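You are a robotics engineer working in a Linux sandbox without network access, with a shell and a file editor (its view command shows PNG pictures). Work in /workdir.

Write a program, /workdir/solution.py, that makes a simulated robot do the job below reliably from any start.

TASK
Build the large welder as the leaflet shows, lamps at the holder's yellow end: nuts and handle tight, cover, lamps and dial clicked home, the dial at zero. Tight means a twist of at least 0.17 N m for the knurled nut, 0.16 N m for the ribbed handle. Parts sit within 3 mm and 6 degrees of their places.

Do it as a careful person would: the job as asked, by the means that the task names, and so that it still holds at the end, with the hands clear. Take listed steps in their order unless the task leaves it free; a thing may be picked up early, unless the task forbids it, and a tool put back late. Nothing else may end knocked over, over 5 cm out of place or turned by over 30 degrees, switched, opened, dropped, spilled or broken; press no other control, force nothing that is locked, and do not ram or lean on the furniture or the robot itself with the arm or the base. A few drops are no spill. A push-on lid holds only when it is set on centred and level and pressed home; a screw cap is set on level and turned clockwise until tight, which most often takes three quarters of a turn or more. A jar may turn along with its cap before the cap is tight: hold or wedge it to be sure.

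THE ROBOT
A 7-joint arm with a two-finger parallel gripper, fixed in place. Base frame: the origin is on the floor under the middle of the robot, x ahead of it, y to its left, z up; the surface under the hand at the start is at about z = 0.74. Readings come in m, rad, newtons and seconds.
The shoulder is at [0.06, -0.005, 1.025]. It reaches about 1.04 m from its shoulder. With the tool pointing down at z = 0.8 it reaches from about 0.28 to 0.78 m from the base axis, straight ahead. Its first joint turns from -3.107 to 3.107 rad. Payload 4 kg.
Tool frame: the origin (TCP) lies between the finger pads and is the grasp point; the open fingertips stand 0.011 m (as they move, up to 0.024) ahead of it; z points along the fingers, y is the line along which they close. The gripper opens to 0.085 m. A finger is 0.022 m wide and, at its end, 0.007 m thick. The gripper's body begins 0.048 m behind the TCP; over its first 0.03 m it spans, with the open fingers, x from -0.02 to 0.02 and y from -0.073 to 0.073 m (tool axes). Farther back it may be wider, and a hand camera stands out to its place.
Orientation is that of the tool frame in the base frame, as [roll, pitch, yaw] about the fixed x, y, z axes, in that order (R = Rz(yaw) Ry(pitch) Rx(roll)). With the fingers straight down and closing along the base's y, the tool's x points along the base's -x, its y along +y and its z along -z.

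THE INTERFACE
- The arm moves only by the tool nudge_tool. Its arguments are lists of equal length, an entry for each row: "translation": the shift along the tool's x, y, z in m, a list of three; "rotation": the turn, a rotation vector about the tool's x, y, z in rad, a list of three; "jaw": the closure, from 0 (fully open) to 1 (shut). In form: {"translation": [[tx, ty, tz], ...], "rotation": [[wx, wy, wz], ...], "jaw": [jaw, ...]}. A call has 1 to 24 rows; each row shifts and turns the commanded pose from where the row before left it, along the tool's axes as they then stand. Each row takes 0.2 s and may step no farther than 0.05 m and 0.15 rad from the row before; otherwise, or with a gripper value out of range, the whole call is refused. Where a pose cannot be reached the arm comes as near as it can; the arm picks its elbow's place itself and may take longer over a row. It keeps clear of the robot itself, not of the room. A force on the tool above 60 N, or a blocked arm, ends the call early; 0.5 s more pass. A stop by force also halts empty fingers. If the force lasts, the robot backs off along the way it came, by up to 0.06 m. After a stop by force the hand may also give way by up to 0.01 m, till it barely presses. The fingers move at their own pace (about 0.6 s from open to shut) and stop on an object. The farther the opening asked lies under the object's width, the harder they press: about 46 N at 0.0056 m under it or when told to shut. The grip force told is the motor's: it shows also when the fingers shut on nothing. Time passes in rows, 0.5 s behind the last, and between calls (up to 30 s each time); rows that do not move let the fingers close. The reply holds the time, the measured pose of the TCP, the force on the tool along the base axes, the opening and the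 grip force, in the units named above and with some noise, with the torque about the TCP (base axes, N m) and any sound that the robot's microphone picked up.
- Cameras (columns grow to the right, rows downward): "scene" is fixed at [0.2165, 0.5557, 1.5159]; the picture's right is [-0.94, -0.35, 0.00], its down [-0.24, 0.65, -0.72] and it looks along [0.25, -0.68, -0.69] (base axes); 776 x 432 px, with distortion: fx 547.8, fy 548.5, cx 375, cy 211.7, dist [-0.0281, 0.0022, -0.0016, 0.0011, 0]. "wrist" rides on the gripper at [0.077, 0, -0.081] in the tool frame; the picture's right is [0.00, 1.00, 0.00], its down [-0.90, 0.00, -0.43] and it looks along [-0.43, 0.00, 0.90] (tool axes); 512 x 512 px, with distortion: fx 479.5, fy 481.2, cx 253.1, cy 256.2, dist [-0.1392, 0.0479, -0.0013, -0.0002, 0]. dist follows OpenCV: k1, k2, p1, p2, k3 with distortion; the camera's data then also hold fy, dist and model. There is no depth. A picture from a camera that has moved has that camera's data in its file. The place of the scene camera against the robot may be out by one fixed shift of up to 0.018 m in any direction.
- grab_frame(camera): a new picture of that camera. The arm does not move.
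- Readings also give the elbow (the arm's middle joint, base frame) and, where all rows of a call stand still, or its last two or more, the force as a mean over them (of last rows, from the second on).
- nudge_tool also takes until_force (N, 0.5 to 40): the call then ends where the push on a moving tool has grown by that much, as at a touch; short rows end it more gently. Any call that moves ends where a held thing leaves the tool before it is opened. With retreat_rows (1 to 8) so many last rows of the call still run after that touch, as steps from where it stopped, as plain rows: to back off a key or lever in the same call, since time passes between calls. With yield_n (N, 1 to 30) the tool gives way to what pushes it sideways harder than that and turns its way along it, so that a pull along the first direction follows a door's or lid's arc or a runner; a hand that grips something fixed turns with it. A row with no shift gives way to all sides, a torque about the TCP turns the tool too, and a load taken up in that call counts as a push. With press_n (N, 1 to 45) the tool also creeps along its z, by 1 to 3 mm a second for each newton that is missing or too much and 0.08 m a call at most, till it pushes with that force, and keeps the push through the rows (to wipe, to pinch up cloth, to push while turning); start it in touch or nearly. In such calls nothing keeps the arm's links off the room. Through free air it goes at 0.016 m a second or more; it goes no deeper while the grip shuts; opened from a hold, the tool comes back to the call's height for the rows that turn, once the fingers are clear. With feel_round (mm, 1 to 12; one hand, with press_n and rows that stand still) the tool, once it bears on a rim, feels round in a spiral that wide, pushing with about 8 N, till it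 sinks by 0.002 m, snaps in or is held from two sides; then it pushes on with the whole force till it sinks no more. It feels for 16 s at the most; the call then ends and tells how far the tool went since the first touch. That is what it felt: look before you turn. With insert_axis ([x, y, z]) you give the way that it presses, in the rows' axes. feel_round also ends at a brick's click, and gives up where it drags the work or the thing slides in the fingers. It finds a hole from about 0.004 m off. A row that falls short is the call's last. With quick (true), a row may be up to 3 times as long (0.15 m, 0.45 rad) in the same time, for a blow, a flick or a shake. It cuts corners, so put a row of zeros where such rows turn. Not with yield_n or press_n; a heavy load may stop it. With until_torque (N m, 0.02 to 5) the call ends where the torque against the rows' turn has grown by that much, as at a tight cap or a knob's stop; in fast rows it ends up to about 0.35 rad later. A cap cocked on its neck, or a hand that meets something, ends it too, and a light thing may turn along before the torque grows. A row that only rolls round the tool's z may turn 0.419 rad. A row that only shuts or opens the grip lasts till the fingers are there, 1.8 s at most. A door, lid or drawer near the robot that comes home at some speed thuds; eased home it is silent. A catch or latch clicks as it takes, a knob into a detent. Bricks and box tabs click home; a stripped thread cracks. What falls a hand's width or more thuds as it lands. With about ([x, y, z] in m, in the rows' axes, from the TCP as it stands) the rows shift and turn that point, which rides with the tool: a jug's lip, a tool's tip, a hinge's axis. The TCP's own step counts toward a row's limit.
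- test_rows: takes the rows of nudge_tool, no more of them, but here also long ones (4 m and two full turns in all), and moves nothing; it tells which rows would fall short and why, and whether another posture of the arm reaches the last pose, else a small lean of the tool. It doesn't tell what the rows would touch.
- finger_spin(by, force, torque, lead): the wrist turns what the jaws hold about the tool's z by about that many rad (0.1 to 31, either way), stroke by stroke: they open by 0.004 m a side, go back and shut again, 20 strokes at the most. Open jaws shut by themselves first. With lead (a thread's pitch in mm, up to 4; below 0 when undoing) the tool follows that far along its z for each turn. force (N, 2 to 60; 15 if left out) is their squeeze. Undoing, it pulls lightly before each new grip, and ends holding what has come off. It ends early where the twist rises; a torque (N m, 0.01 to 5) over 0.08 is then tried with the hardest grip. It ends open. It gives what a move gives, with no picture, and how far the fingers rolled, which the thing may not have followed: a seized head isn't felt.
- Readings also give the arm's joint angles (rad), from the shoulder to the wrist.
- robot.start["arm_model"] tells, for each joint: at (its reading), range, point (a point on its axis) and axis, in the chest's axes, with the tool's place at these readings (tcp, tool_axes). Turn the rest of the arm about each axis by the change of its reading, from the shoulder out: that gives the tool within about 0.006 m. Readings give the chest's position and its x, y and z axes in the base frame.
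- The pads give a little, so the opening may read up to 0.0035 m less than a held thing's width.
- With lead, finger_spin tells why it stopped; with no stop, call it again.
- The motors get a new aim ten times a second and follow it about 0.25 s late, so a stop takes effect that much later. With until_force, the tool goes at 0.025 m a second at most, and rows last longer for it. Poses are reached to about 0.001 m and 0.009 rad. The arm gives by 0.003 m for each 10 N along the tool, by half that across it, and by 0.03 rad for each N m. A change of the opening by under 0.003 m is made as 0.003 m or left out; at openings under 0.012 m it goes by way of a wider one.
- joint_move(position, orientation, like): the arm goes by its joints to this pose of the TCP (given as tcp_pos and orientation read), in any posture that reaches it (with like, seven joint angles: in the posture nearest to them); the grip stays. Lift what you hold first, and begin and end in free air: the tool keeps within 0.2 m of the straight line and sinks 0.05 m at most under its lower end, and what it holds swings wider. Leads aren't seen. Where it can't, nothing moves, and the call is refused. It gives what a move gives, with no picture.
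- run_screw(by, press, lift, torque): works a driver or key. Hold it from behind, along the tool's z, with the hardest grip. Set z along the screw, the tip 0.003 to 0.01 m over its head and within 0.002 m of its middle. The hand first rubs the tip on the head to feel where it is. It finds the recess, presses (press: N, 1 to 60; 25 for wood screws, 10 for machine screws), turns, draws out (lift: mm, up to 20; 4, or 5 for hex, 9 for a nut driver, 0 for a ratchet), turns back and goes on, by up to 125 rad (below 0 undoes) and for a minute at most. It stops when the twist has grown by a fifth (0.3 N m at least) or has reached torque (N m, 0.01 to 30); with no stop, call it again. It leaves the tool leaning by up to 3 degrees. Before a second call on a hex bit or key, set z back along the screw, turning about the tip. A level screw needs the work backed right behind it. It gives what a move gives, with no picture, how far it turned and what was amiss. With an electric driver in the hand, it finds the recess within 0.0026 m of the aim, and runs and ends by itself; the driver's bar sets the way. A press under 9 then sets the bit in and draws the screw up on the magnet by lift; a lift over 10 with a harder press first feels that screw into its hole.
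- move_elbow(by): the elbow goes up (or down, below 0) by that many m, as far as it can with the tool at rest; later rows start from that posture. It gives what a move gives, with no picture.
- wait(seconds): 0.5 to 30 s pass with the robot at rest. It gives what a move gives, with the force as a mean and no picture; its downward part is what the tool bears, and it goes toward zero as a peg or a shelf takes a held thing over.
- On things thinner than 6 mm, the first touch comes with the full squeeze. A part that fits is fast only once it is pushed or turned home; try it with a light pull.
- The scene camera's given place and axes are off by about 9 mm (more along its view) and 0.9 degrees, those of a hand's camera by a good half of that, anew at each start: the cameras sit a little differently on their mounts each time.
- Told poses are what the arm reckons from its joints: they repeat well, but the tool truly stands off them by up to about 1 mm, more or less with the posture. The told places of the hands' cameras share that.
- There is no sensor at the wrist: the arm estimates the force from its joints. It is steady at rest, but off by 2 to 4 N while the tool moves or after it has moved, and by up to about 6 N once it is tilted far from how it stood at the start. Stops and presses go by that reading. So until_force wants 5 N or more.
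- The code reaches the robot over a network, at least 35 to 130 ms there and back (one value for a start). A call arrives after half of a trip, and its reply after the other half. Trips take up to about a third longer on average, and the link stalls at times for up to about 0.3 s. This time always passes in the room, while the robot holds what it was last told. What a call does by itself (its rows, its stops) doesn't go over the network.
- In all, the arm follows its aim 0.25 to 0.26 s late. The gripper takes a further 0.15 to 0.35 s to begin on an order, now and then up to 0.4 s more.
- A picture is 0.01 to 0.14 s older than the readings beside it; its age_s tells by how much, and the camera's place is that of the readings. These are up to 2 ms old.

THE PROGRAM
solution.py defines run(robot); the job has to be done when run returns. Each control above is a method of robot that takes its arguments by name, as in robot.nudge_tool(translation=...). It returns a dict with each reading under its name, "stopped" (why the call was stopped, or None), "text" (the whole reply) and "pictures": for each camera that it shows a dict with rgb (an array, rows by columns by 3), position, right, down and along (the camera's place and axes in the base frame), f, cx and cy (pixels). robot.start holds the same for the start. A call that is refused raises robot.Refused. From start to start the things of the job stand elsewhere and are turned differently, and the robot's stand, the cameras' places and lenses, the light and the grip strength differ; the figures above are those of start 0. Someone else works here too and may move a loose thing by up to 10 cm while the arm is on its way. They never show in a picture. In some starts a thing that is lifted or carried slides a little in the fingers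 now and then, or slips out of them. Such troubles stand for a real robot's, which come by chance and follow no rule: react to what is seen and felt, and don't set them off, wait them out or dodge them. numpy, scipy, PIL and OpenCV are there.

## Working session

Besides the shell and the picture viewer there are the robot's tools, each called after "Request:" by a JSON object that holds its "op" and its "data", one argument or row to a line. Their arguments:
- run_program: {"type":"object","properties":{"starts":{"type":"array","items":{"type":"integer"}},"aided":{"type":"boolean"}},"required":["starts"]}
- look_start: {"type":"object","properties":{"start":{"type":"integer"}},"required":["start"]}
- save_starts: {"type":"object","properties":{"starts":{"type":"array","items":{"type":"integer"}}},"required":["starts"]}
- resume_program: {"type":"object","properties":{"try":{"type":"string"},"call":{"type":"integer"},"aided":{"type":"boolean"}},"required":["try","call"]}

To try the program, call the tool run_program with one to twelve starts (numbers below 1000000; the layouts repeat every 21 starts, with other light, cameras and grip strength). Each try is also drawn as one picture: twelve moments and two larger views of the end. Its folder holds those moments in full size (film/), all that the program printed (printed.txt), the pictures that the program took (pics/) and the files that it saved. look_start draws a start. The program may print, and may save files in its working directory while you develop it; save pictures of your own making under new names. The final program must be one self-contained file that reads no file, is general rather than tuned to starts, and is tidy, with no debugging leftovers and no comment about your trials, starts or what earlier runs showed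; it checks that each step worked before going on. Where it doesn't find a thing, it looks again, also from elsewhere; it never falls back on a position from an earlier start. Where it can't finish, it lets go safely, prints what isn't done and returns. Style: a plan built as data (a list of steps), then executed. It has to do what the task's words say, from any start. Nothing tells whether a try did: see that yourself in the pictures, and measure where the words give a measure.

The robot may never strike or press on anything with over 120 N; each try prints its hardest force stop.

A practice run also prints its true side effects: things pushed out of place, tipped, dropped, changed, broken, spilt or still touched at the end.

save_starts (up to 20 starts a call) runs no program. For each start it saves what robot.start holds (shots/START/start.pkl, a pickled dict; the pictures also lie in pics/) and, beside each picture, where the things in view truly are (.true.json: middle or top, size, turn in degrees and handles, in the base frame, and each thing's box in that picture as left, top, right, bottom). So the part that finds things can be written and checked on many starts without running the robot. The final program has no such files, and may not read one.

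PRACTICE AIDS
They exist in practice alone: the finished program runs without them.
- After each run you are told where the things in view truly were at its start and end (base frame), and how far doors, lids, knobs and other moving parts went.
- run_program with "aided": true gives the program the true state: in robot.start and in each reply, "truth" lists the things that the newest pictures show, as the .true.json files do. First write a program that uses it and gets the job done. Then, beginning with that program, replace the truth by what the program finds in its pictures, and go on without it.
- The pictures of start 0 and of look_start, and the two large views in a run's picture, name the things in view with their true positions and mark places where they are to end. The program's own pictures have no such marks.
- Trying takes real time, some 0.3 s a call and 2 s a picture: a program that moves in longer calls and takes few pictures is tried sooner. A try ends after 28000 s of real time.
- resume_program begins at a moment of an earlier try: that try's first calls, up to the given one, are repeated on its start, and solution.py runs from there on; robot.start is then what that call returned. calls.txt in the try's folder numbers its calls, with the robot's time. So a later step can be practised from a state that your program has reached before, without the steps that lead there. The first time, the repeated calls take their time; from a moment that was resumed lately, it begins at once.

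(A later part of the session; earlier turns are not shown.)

View /workdir/view/a.png

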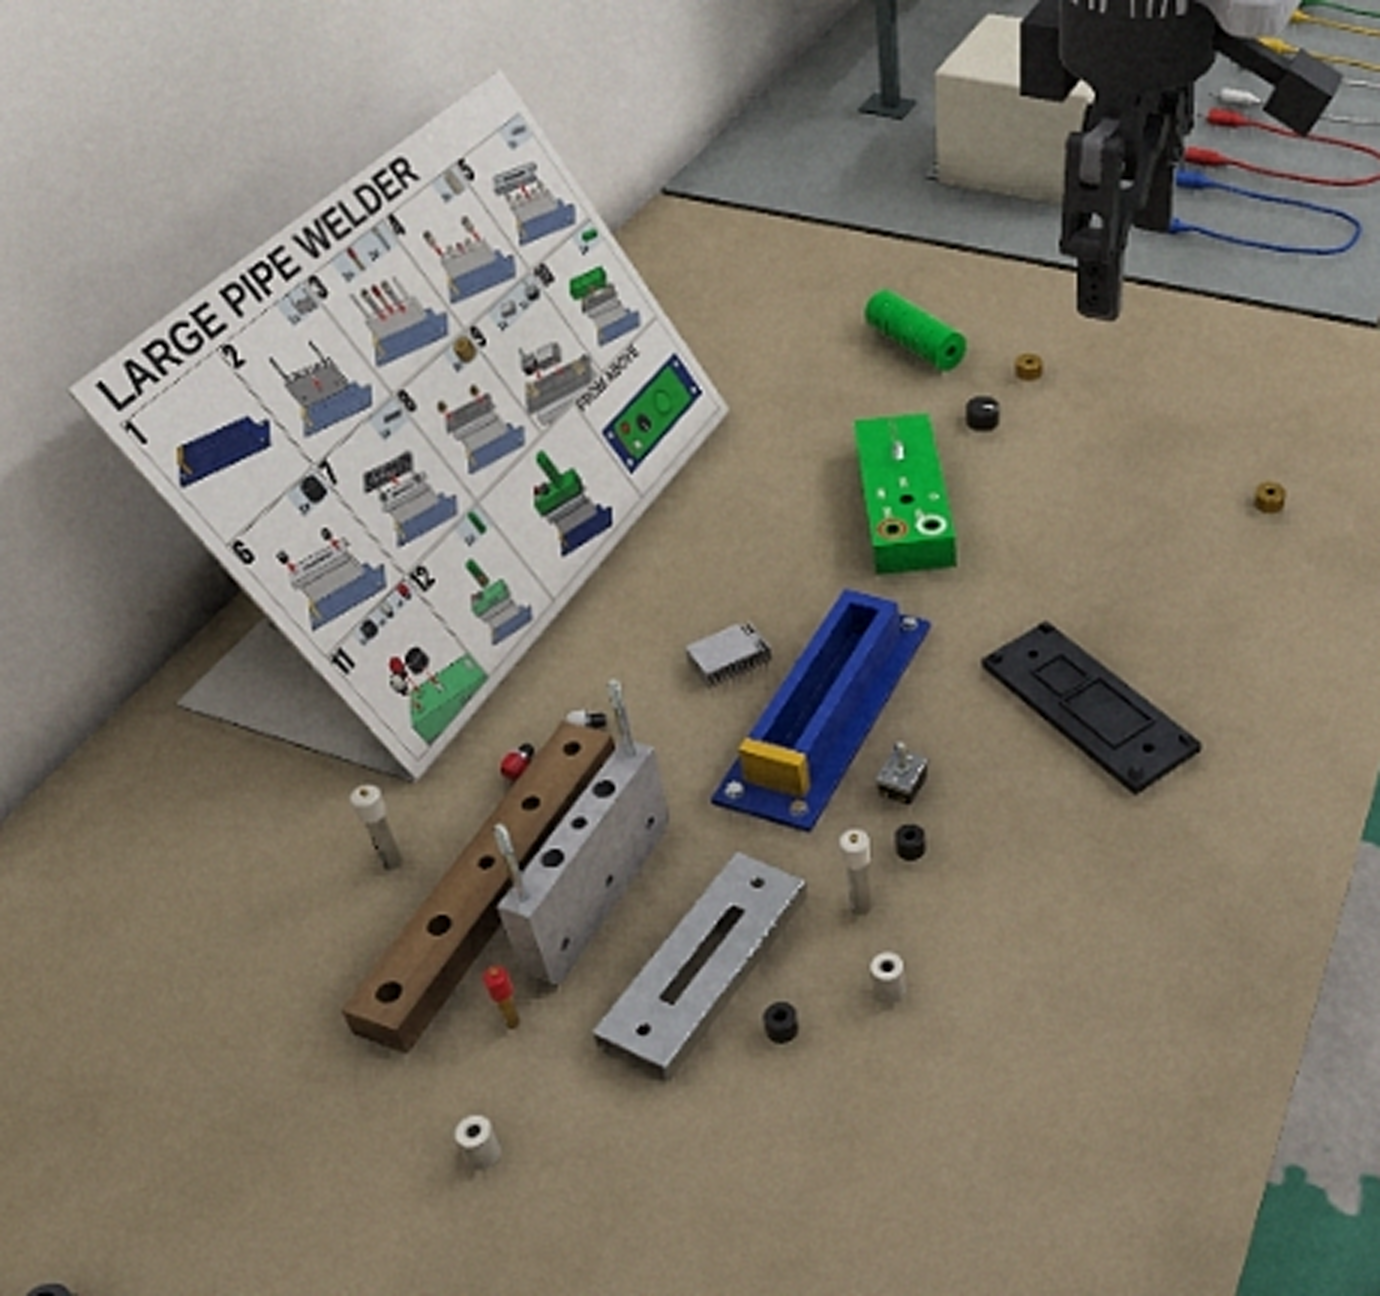

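View /workdir/view/m0.png

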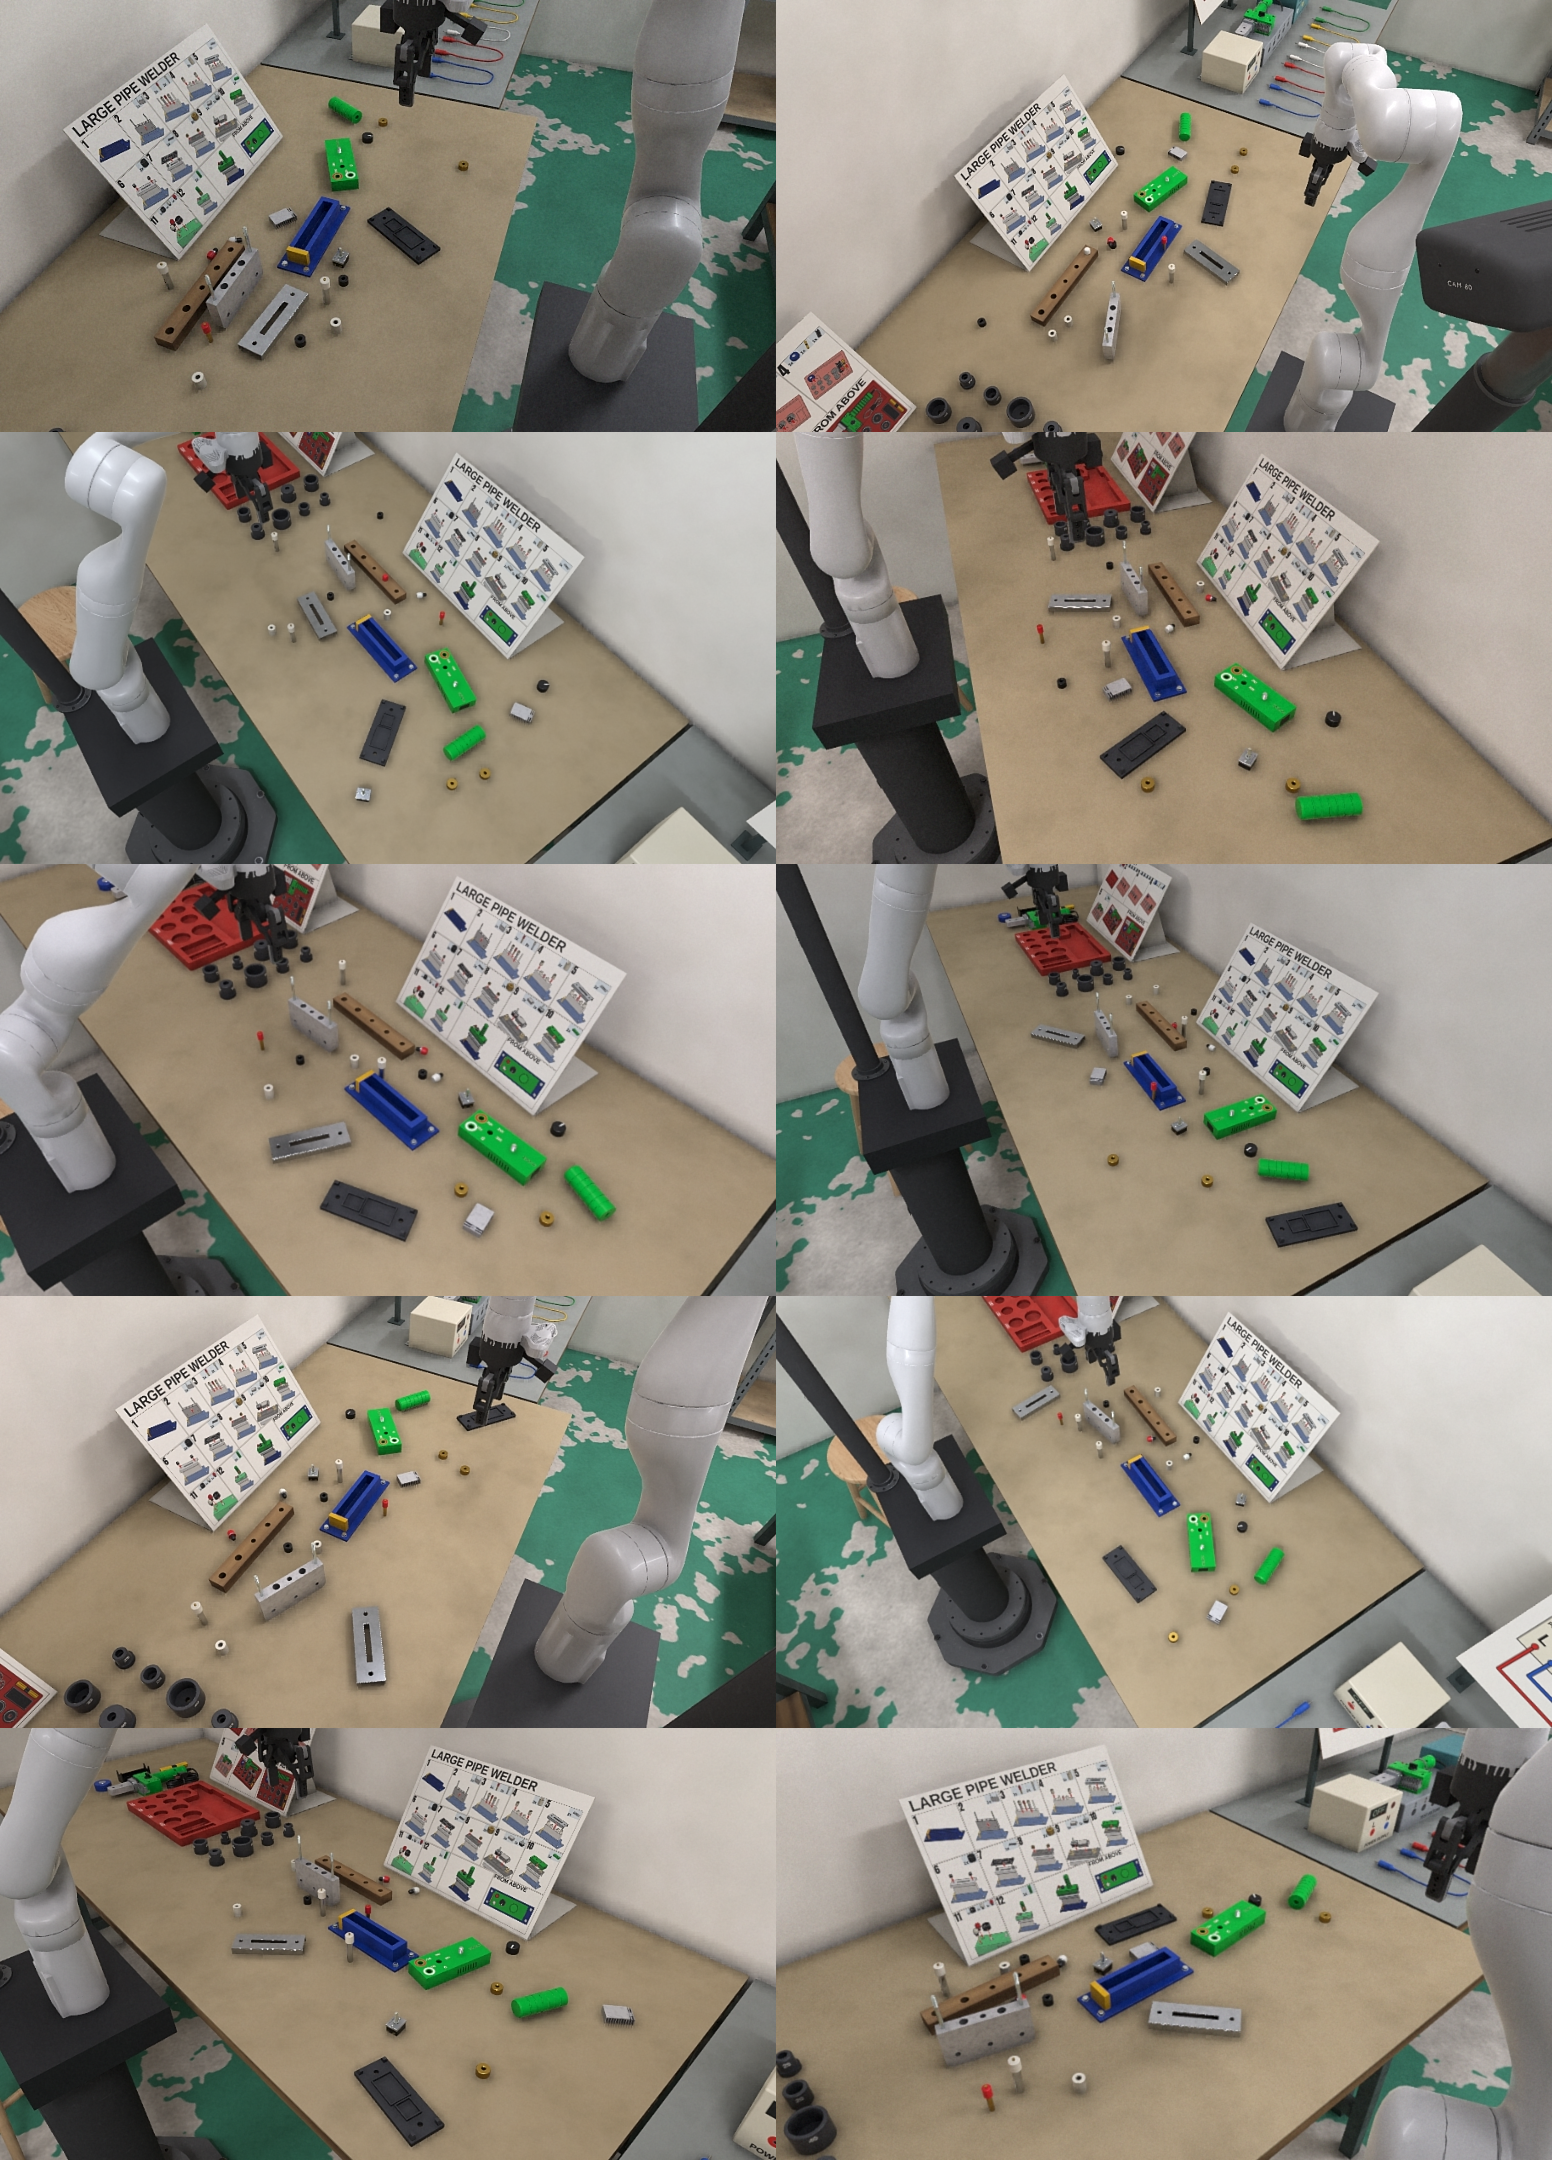

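View /workdir/view/m1.png

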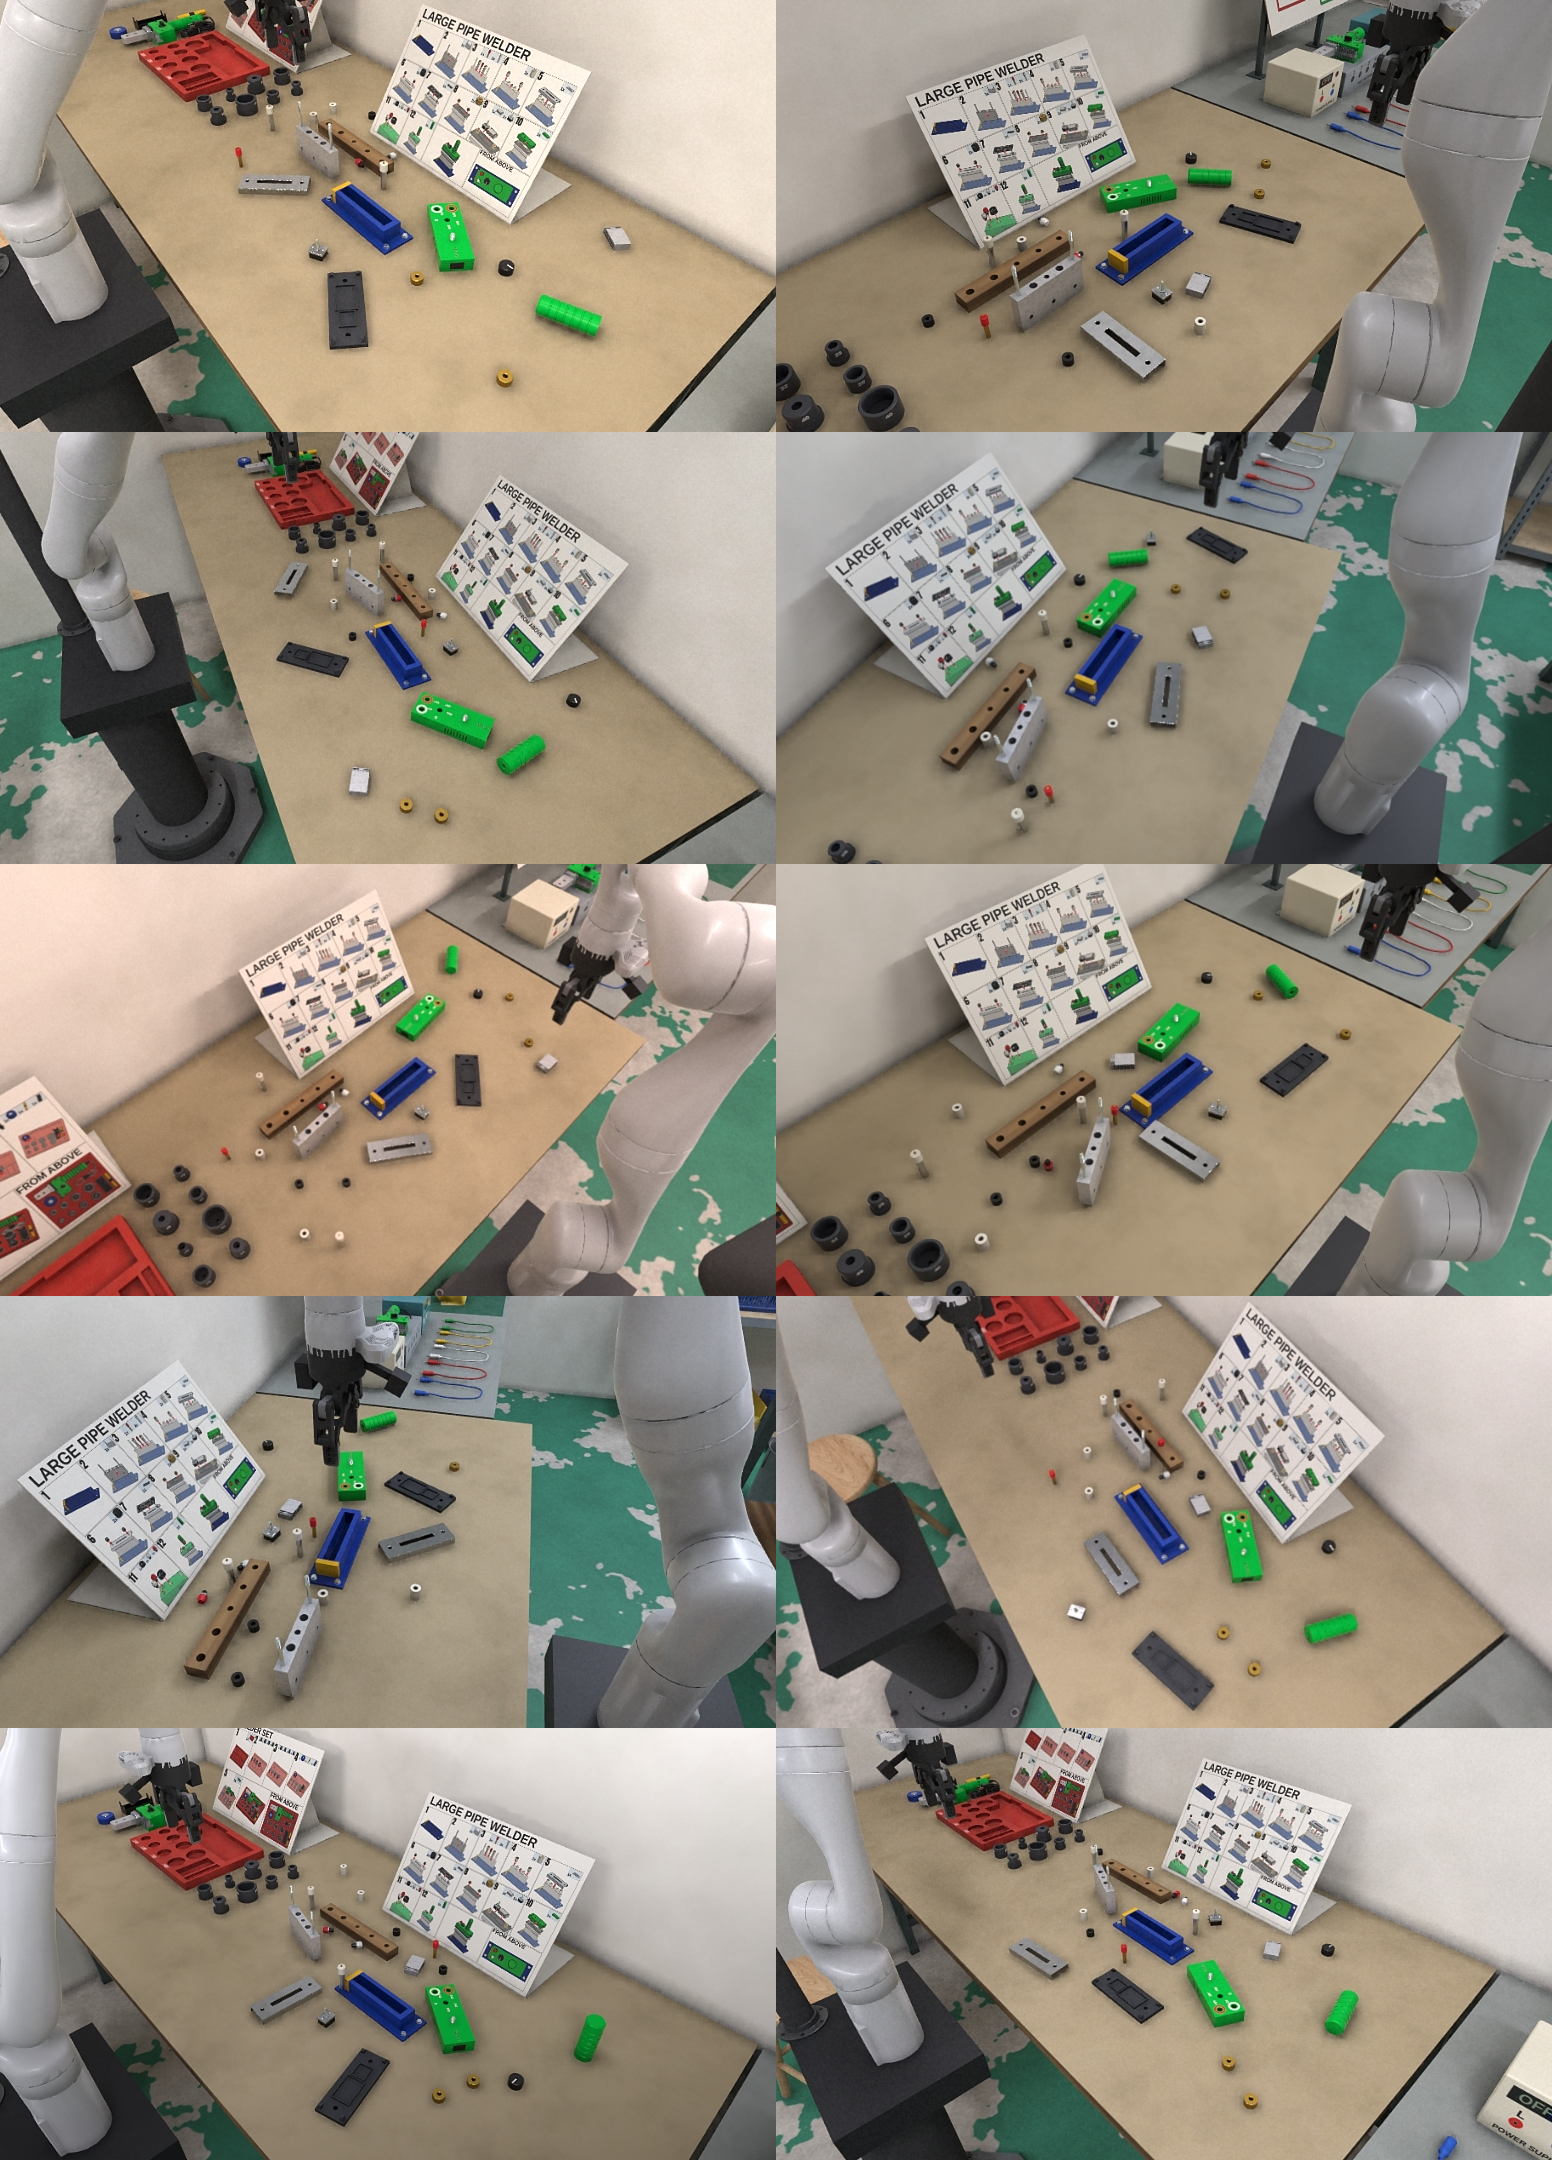

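```bash
cd /workdir
python3 - <<'E'
import pickle, numpy as np, cv2
d=pickle.load(open('shots/0/start.pkl','rb'))
c=d['pictures']['scene']
def ray(c,u,v):
    K=np.array([[c['f'],0,c['cx']],[0,c['fy'],c['cy']],[0,0,1]])
    p=cv2.undistortPoints(np.array([[[u,v]]],float),K,np.array(c['dist']))[0,0]
    return p[0]*c['right']+p[1]*c['down']+c['along']
for uv in [(179,259),(283,137),(99,234)]:
    r=ray(c,*uv); t=(0.74-c['position'][2])/r[2]; print(c['position']+t*r)
for uv,y in [((63,128),0.062),((207,23),-0.32)]:
    r=ray(c,*uv); t=(y-c['position'][1])/r[1]; print(c['position']+t*r)
for i in range(20):
    d=pickle.load(open(f'shots/{i}/start.pkl','rb'))
    w=d['pictures']['wrist']
    from scipy.spatial.transform import Rotation as Ro
    R=Ro.from_euler('xyz',d['orientation']).as_matrix()
    print(i,d['tcp_pos'],d['orientation'],d['chest position'],np.round(R.T@(w['position']-d['tcp_pos']),4),np.round(R.T@w['along'],3),w['f'],w['cx'],w['cy'],w['dist'][:2], d['joint angles'])
E
```

```text
[0.79702706 0.04722751 0.74      ]
[ 0.78927258 -0.36564692  0.74      ]
[0.98469239 0.04756896 0.74      ]
[0.92313875 0.062      1.01751966]
[ 0.90128834 -0.32        1.02606321]
0 [0.4318, -0.1576, 1.0765] [-3.142, 0.0, 3.14] [0.0002, -0.0001, 1.0248] [ 0.0758 -0.0002 -0.0799] [-0.43  -0.002  0.903] 479.5 253.1 256.2 [-0.1392  0.0479] [-0.035, 0.23, 0.476, 1.518, -0.106, 1.419, -2.625]
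1 [0.2216, -0.3803, 1.0053] [-3.14, 0.0, 3.142] [0.0, -0.0001, 1.0248] [ 0.076   0.0002 -0.0803] [-0.429 -0.     0.903] 479.5 253.1 256.2 [-0.1392  0.0479] [-1.15, 0.288, 0.03, 1.653, -0.009, 1.199, -1.962]
2 [0.4481, 0.102, 1.0981] [3.14, 0.0, -3.142] [0.0001, -0.0, 1.0248] [ 0.077   0.0007 -0.0803] [-0.43  -0.     0.903] 479.5 253.1 256.2 [-0.1392  0.0479] [-0.531, 0.433, -1.213, 1.424, 0.403, 1.557, 2.487]
3 [0.4153, -0.1984, 1.093] [-3.14, 0.0, -3.14] [-0.0002, -0.0001, 1.0247] [ 0.0761  0.0003 -0.0804] [-0.43  -0.     0.903] 479.5 253.1 256.2 [-0.1392  0.0479] [-0.01, 0.246, 0.663, 1.466, -0.15, 1.478, -2.466]
4 [0.4603, -0.0002, 1.0247] [-3.141, 0.002, 3.14] [0.0001, 0.0, 1.0249] [ 0.0777 -0.0004 -0.0805] [-0.429  0.001  0.903] 479.5 253.1 256.2 [-0.1392  0.0479] [2.201, -0.74, 1.503, 1.676, 0.74, 1.538, 2.388]
5 [0.4361, 0.1448, 1.0267] [3.141, 0.0, -3.142] [-0.0002, -0.0, 1.0247] [ 0.0761  0.0009 -0.0806] [-0.43  -0.001  0.903] 479.5 253.1 256.2 [-0.1392  0.0479] [-0.358, 0.431, -1.052, 1.607, 0.382, 1.328, 2.393]
6 [0.3368, -0.2856, 0.9896] [3.141, 0.0, -3.141] [0.0001, -0.0001, 1.0247] [ 0.0774 -0.0004 -0.0804] [-0.43  -0.     0.903] 479.5 253.1 256.2 [-0.1392  0.0479] [-0.775, 0.269, 0.035, 1.733, -0.01, 1.14, -2.328]
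7 [0.5429, -0.0316, 0.9962] [3.141, 0.002, -3.141] [-0.0, 0.0001, 1.0247] [ 0.0778  0.0001 -0.0804] [-0.431 -0.002  0.902] 479.5 253.1 256.2 [-0.1392  0.0479] [0.414, 0.524, 0.78, 1.452, -0.372, 1.316, -2.749]
8 [0.5436, -0.0037, 1.0028] [-3.141, 0.0, -3.141] [-0.0, 0.0, 1.0248] [ 0.0766  0.0008 -0.0803] [-0.431 -0.001  0.902] 479.5 253.1 256.2 [-0.1392  0.0479] [-0.536, 0.614, -0.927, 1.395, 0.49, 1.372, 2.744]
9 [0.2494, -0.3643, 1.027] [-3.142, 0.0, 3.142] [-0.0001, 0.0001, 1.0247] [ 0.0777 -0.     -0.0808] [-0.43  -0.001  0.903] 479.5 253.1 256.2 [-0.1392  0.0479] [-1.033, 0.264, 0.079, 1.611, -0.021, 1.267, -2.025]
10 [0.5377, 0.0744, 1.0099] [-3.14, 0.0, -3.14] [-0.0001, 0.0001, 1.0248] [ 0.0763 -0.0003 -0.0803] [-0.43   0.001  0.903] 479.5 253.1 256.2 [-0.1392  0.0479] [-0.382, 0.62, -0.956, 1.379, 0.504, 1.4, 2.574]
11 [0.246, -0.3887, 1.0654] [-3.142, 0.0, 3.141] [-0.0001, 0.0, 1.0249] [ 0.0759 -0.0004 -0.0798] [-0.432  0.     0.902] 479.5 253.1 256.2 [-0.1392  0.0479] [-1.129, 0.291, -0.002, 1.449, 0.0, 1.4, -2.014]
12 [0.4598, 0.0126, 1.0966] [-3.141, 0.0, 3.14] [-0.0002, 0.0001, 1.0248] [ 0.0762  0.0007 -0.0802] [-0.432  0.001  0.902] 479.5 253.1 256.2 [-0.1392  0.0479] [-0.815, 0.625, -1.555, 1.433, 0.628, 1.674, 2.478]
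13 [0.4056, -0.2587, 1.0849] [-3.141, 0.0, -3.141] [-0.0, 0.0, 1.0247] [ 0.0775 -0.0007 -0.0805] [-0.432  0.     0.902] 479.5 253.1 256.2 [-0.1392  0.0479] [-0.401, 0.288, 0.34, 1.401, -0.096, 1.468, -2.403]
14 [0.3056, -0.3435, 1.0588] [-3.142, 0.0, -3.142] [0.0002, 0.0001, 1.0246] [ 0.0768 -0.0014 -0.0799] [-0.429 -0.001  0.903] 479.5 253.1 256.2 [-0.1392  0.0479] [-0.942, 0.274, 0.016, 1.494, -0.003, 1.374, -2.185]
15 [0.3125, -0.3364, 1.0884] [3.14, 0.0, 3.14] [0.0001, 0.0002, 1.0247] [ 0.076  -0.0004 -0.0802] [-0.431  0.     0.902] 479.5 253.1 256.2 [-0.1392  0.0479] [-0.904, 0.26, 0.035, 1.417, -0.009, 1.466, -2.204]
16 [0.5133, -0.1786, 1.0219] [-3.14, 0.001, 3.14] [0.0, -0.0002, 1.0248] [ 0.0772  0.0004 -0.0798] [-0.43   0.002  0.903] 479.5 253.1 256.2 [-0.1392  0.0479] [0.052, 0.497, 0.705, 1.381, -0.319, 1.379, -2.491]
17 [0.4323, 0.1573, 1.019] [-3.142, 0.002, 3.142] [0.0, 0.0001, 1.0245] [ 0.0757 -0.0007 -0.0801] [-0.429 -0.     0.903] 479.5 253.1 256.2 [-0.1392  0.0479] [-0.098, 0.326, -0.668, 1.632, 0.211, 1.255, 2.531]
18 [0.4649, 0.2816, 1.0238] [3.14, 0.0, 3.14] [0.0, -0.0002, 1.025] [ 0.077  -0.0011 -0.0802] [-0.431  0.     0.902] 479.5 253.1 256.2 [-0.1392  0.0479] [0.466, 0.471, -0.227, 1.328, 0.103, 1.353, 2.45]
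19 [0.3514, 0.2963, 1.009] [3.14, 0.0, 3.141] [-0.0001, -0.0, 1.0248] [ 0.0779 -0.0001 -0.08  ] [-0.431 -0.     0.903] 479.5 253.1 256.2 [-0.1392  0.0479] [0.775, 0.291, -0.021, 1.635, 0.005, 1.215, 2.346]
```

```bash
mkdir -p /workdir/dev; cd /workdir/dev; cat > lib0.py <<'E'
import numpy as np, cv2, time, pickle
from scipy.spatial.transform import Rotation as Ro
def Rof(r): return Ro.from_euler('xyz', r['orientation']).as_matrix()
def down(yaw):
    return Ro.from_euler('xyz',[np.pi,0,np.pi+yaw]).as_matrix()
class Arm:
    def __init__(s, robot):
        s.r=robot; s.last=robot.start; s.jaw=0.0
    @property
    def p(s): return np.array(s.last['tcp_pos'])
    @property
    def R(s): return Rof(s.last)
    def rows(s,p,R,step=0.045,turn=0.14,p0=None,R0=None):
        p0=s.p if p0 is None else p0; R0=s.R if R0 is None else R0
        w=Ro.from_matrix(R0.T@R).as_rotvec(); d=np.array(p)-p0
        n=int(max(1,np.ceil(np.linalg.norm(d)/step),np.ceil(np.linalg.norm(w)/turn)))
        T=[];W=[];Rc=R0
        for i in range(n):
            T.append((Rc.T@d/n).tolist()); W.append((w/n).tolist()); Rc=Rc@Ro.from_rotvec(w/n).as_matrix()
        return T,W
    def go(s,p,R=None,step=0.045,turn=0.14,**kw):
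        R=s.R if R is None else R
        T,W=s.rows(p,R,step,turn)
        for i in range(0,len(T),24):
            s.last=s.r.nudge_tool(translation=T[i:i+24],rotation=W[i:i+24],jaw=[s.jaw]*len(T[i:i+24]),**kw)
            if s.last['stopped']: print('STOP',s.last['stopped']); break
        e=s.p-p; a=Ro.from_matrix(R.T@s.R).as_rotvec()
        print('go',np.round(p,4),'err',np.round(e*1000,1),np.round(a,4),'t',s.last['t'],'F',s.last['wrist_force'])
        return s.last
    def look(s,eye,at,yaw=0.0):
        # camera at eye looking at 'at'
        d=np.array(at)-np.array(eye); d/=np.linalg.norm(d)
        right=np.array([-np.sin(yaw),np.cos(yaw),0]); right=right-d*(right@d); right/=np.linalg.norm(right)
        dn=np.cross(d,right)
        C=np.array([right,dn,d]).T
        Ct=np.array([[0,1,0],[-0.903,0,-0.43],[-0.43,0,0.903]]).T
        R=Ro.from_matrix(C@Ct.T).as_matrix()
        p=np.array(eye)-R@np.array([0.077,0,-0.081])
        return p,R
E
cat > e1.py <<'E'
def run(robot):
    import os,sys
    print(os.getcwd(), os.listdir('.'), os.path.exists('/workdir/dev'))
    print([a for a in dir(robot) if not a.startswith('_')])
    A=Arm(robot)
    n=np.array([-0.91,0,0.41]); up=np.array([0.41,0,0.91]); c=np.array([0.853,-0.16,0.88])
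    t0=time.time()
    p,R=A.look(c+n*0.42,c); r=A.go(p,R)
    print(r['text']); print(r.keys(), type(r['pictures']), list(r['pictures'].keys()), time.time()-t0)
    g=robot.grab_frame(camera='wrist'); print(g.keys(), g['text'])
    for v in (0.075,-0.02,-0.10):
        for y in (0.13,0.0,-0.13):
            at=c+up*v+np.array([0,y,0])
            eye=at+n*0.19+ (np.array([0,0,0.03]) if v<-0.05 else 0)
            p,R=A.look(eye,at); t0=time.time(); A.go(p,R); print(time.time()-t0)
            g=robot.grab_frame(camera='wrist'); print(time.time()-t0)
E
cat lib0.py e1.py > ../solution.py
```

```text
(no output)
```

Request:
{"op": "run_program", "data": {
  "starts": [0],
  "aided": true
}}

```text
start 0: the program ran to its end; ended at 18 s after 20 calls; force stops 0; side effects: none; picture: runs/003_start0/film.png
truly, at the start (base frame, m): large heating plate middle [0.661, 0.096, 0.805], turned -91.0 degrees; cartridge heater middle [0.793, 0.116, 0.772], turned 81.0 degrees; cartridge heater middle [0.514, 0.049, 0.772], turned -26.0 degrees; temperature probe middle [0.663, 0.188, 0.764], turned 51.0 degrees; ceramic spacer middle [0.476, 0.096, 0.752], turned 14.0 degrees; short spacer middle [0.522, 0.139, 0.747], turned 10.0 degrees; ceramic spacer middle [0.635, 0.261, 0.752], turned 41.0 degrees; short spacer middle [0.504, -0.002, 0.747], turned -7.0 degrees; heat shield middle [0.58, 0.118, 0.747], turned -97.0 degrees; mounting flange middle [0.44, -0.151, 0.747], turned 150.0 degrees; long-spindle thermostat middle [0.528, -0.046, 0.759], turned 88.0 degrees; finned cooler middle [0.681, -0.11, 0.748], turned -125.0 degrees; knurled nut middle [0.379, -0.398, 0.746], turned 5.0 degrees; knurled nut middle [0.605, -0.497, 0.746],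 turned -157.0 degrees; large welder cover middle [0.635, -0.304, 0.76], turned -60.0 degrees; red panel lamp middle [0.762, 0.023, 0.748], turned -90.0 degrees
truly, at the end (base frame, m): large heating plate middle [0.661, 0.096, 0.805], turned -91.0 degrees; cartridge heater middle [0.793, 0.116, 0.772], turned 81.0 degrees; cartridge heater middle [0.514, 0.049, 0.772], turned -26.0 degrees; temperature probe middle [0.663, 0.188, 0.764], turned 51.0 degrees; ceramic spacer middle [0.476, 0.096, 0.752], turned 14.0 degrees; short spacer middle [0.522, 0.139, 0.747], turned 10.0 degrees; ceramic spacer middle [0.635, 0.261, 0.752], turned 41.0 degrees; short spacer middle [0.504, -0.002, 0.747], turned -7.0 degrees; heat shield middle [0.58, 0.118, 0.747], turned -97.0 degrees; mounting flange middle [0.44, -0.151, 0.747], turned 150.0 degrees; long-spindle thermostat middle [0.528, -0.046, 0.759], turned 88.0 degrees; finned cooler middle [0.681, -0.11, 0.748], turned -125.0 degrees; knurled nut middle [0.379, -0.398, 0.746], turned 5.0 degrees; knurled nut middle [0.605, -0.497, 0.746], turned -157.0 degrees; large welder cover middle [0.635, -0.304, 0.76], turned -60.0 degrees; red panel lamp middle [0.762, 0.023, 0.748], turned -90.0 degrees
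/workdir/runs/003_start0 ['.link', 'solution.py', 'printed.txt', 'pics'] True
['Refused', 'start']
go [ 0.5819 -0.16    1.0402] err [-0.3 -1.1  0.4] [-0.0026  0.0031  0.0012] t 2.0 F [0.4, -0.7, -0.2]
t: 2.0
tcp_pos: [0.5816, -0.1611, 1.0406]
orientation: [3.138, 0.7, 3.14]
wrist_force: [0.4, -0.7, -0.2]
wrist_torque: [0.12, 0.04, -0.05]
gripper_width: 0.0852
gripper_force: 0.1
joint angles: [-0.295, 0.211, 0.209, 1.894, -0.759, 0.524, -2.086]
elbow: [0.1441, -0.0311, 1.4358]
joints allow a turn about the tool's z of: [1.047, -6.283]
chest position: [0.0002, -0.0001, 1.0248]
chest axes: [[1.0, 0.0, 0.0], [0.0, 1.0, 0.0], [0.0, 0.0, 1.0]]
dict_keys(['stopped', 'text', 't', 'tcp_pos', 'orientation', 'wrist_force', 'wrist_torque', 'gripper_width', 'gripper_force', 'joint angles', 'elbow', "joints allow a turn about the tool's z of", 'chest position', 'chest axes', 'truth', 'pictures']) <class 'dict'> [] 1.8575940132141113
dict_keys(['stopped', 'text', 'taken', 'truth', 'pictures']) taken
go [ 0.822  -0.03    1.0141] err [ 1.1  1.6 -0.6] [-0.0014 -0.0019 -0.0035] t 4.1 F [0.9, -0.6, -0.7]
1.914231777191162
2.401432514190674
go [ 0.822  -0.16    1.0141] err [-0.8 -0.1  1.1] [ 0.0026 -0.0019  0.0012] t 5.3 F [0.0, 0.2, 0.1]
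1.0917036533355713
1.7332501411437988
go [ 0.822  -0.29    1.0141] err [0.2 1.2 0.3] [-0.002   0.0011 -0.0043] t 7.4 F [-0.5, 0.1, -1.2]
1.9482476711273193
2.447160243988037
go [ 0.783  -0.03    0.9277] err [ 0.5 -1.  -0.1] [0.0052 0.0001 0.0043] t 9.4 F [-0.9, -1.1, -1.2]
1.8027918338775635
2.2636666297912598
go [ 0.783  -0.16    0.9277] err [ 0.7  0.  -0.7] [ 0.0003  0.0021 -0.005 ] t 10.7 F [0.3, -0.7, -0.3]
1.3228890895843506
1.9788203239440918
go [ 0.783  -0.29    0.9277] err [ 0.1  0.5 -1. ] [-0.0013 -0.0019  0.0027] t 12.1 F [-1.0, -0.4, -0.2]
0.8919765949249268
1.397258996963501
go [ 0.7476 -0.03    0.8701] err [ 0.3 -2.2  0.7] [-0.0038 -0.0005 -0.0003] t 14.7 F [-0.1, 0.0, -0.1]
1.5693140029907227
2.049365997314453
go [ 0.7476 -0.16    0.8701] err [-0.5  2.3  1. ] [ 0.0019 -0.0005  0.0005] t 16.7 F [-0.2, -1.1, -0.2]
1.5894784927368164
2.31250262260437
go [ 0.7476 -0.29    0.8701] err [-0.2 -0.3 -0.6] [-0.0003 -0.0005  0.0005] t 18.1 F [-0.5, -0.3, -0.2]
1.2809252738952637
1.7648499011993408
```

```bash
cd /workdir/runs/003_start0; ls . pics film; cat calls.txt | head -8; python3 -c "
import cv2, numpy as np, glob
fs=sorted(glob.glob('pics/*wrist.png'))
print(fs)
ims=[cv2.imread(f)[::-1,::-1] for f in fs[-9:]]
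for k in range(3): cv2.imwrite(f'/workdir/view/l{k}.png',cv2.resize(np.hstack(ims[3*k:3*k+3]),None,fx=1.25,fy=1.25,interpolation=cv2.INTER_CUBIC))
"
```

```text
.:
calls.txt
film
film.png
pics
printed.txt
solution.py

film:
00_0s.png
01_0s.png
02_5s.png
03_5s.png
04_5s.png
05_11s.png
06_11s.png
07_17s.png
08_17s.png
09_17s.png
10_18s.png
11_18s.png

pics:
000_scene.json
000_scene.png
000_wrist.json
000_wrist.png
002_wrist.json
002_wrist.png
004_wrist.json
004_wrist.png
007_wrist.json
007_wrist.png
009_wrist.json
009_wrist.png
011_wrist.json
011_wrist.png
014_wrist.json
014_wrist.png
016_wrist.json
016_wrist.png
018_wrist.json
018_wrist.png
021_wrist.json
021_wrist.png
023_wrist.json
023_wrist.png
1 2.0 s nudge_tool
2 2.0 s grab_frame
3 4.1 s nudge_tool
4 4.2 s grab_frame
5 5.3 s nudge_tool
6 5.4 s grab_frame
7 7.4 s nudge_tool
8 7.4 s grab_frame
['pics/000_wrist.png', 'pics/002_wrist.png', 'pics/004_wrist.png', 'pics/007_wrist.png', 'pics/009_wrist.png', 'pics/011_wrist.png', 'pics/014_wrist.png', 'pics/016_wrist.png', 'pics/018_wrist.png', 'pics/021_wrist.png', 'pics/023_wrist.png']
```

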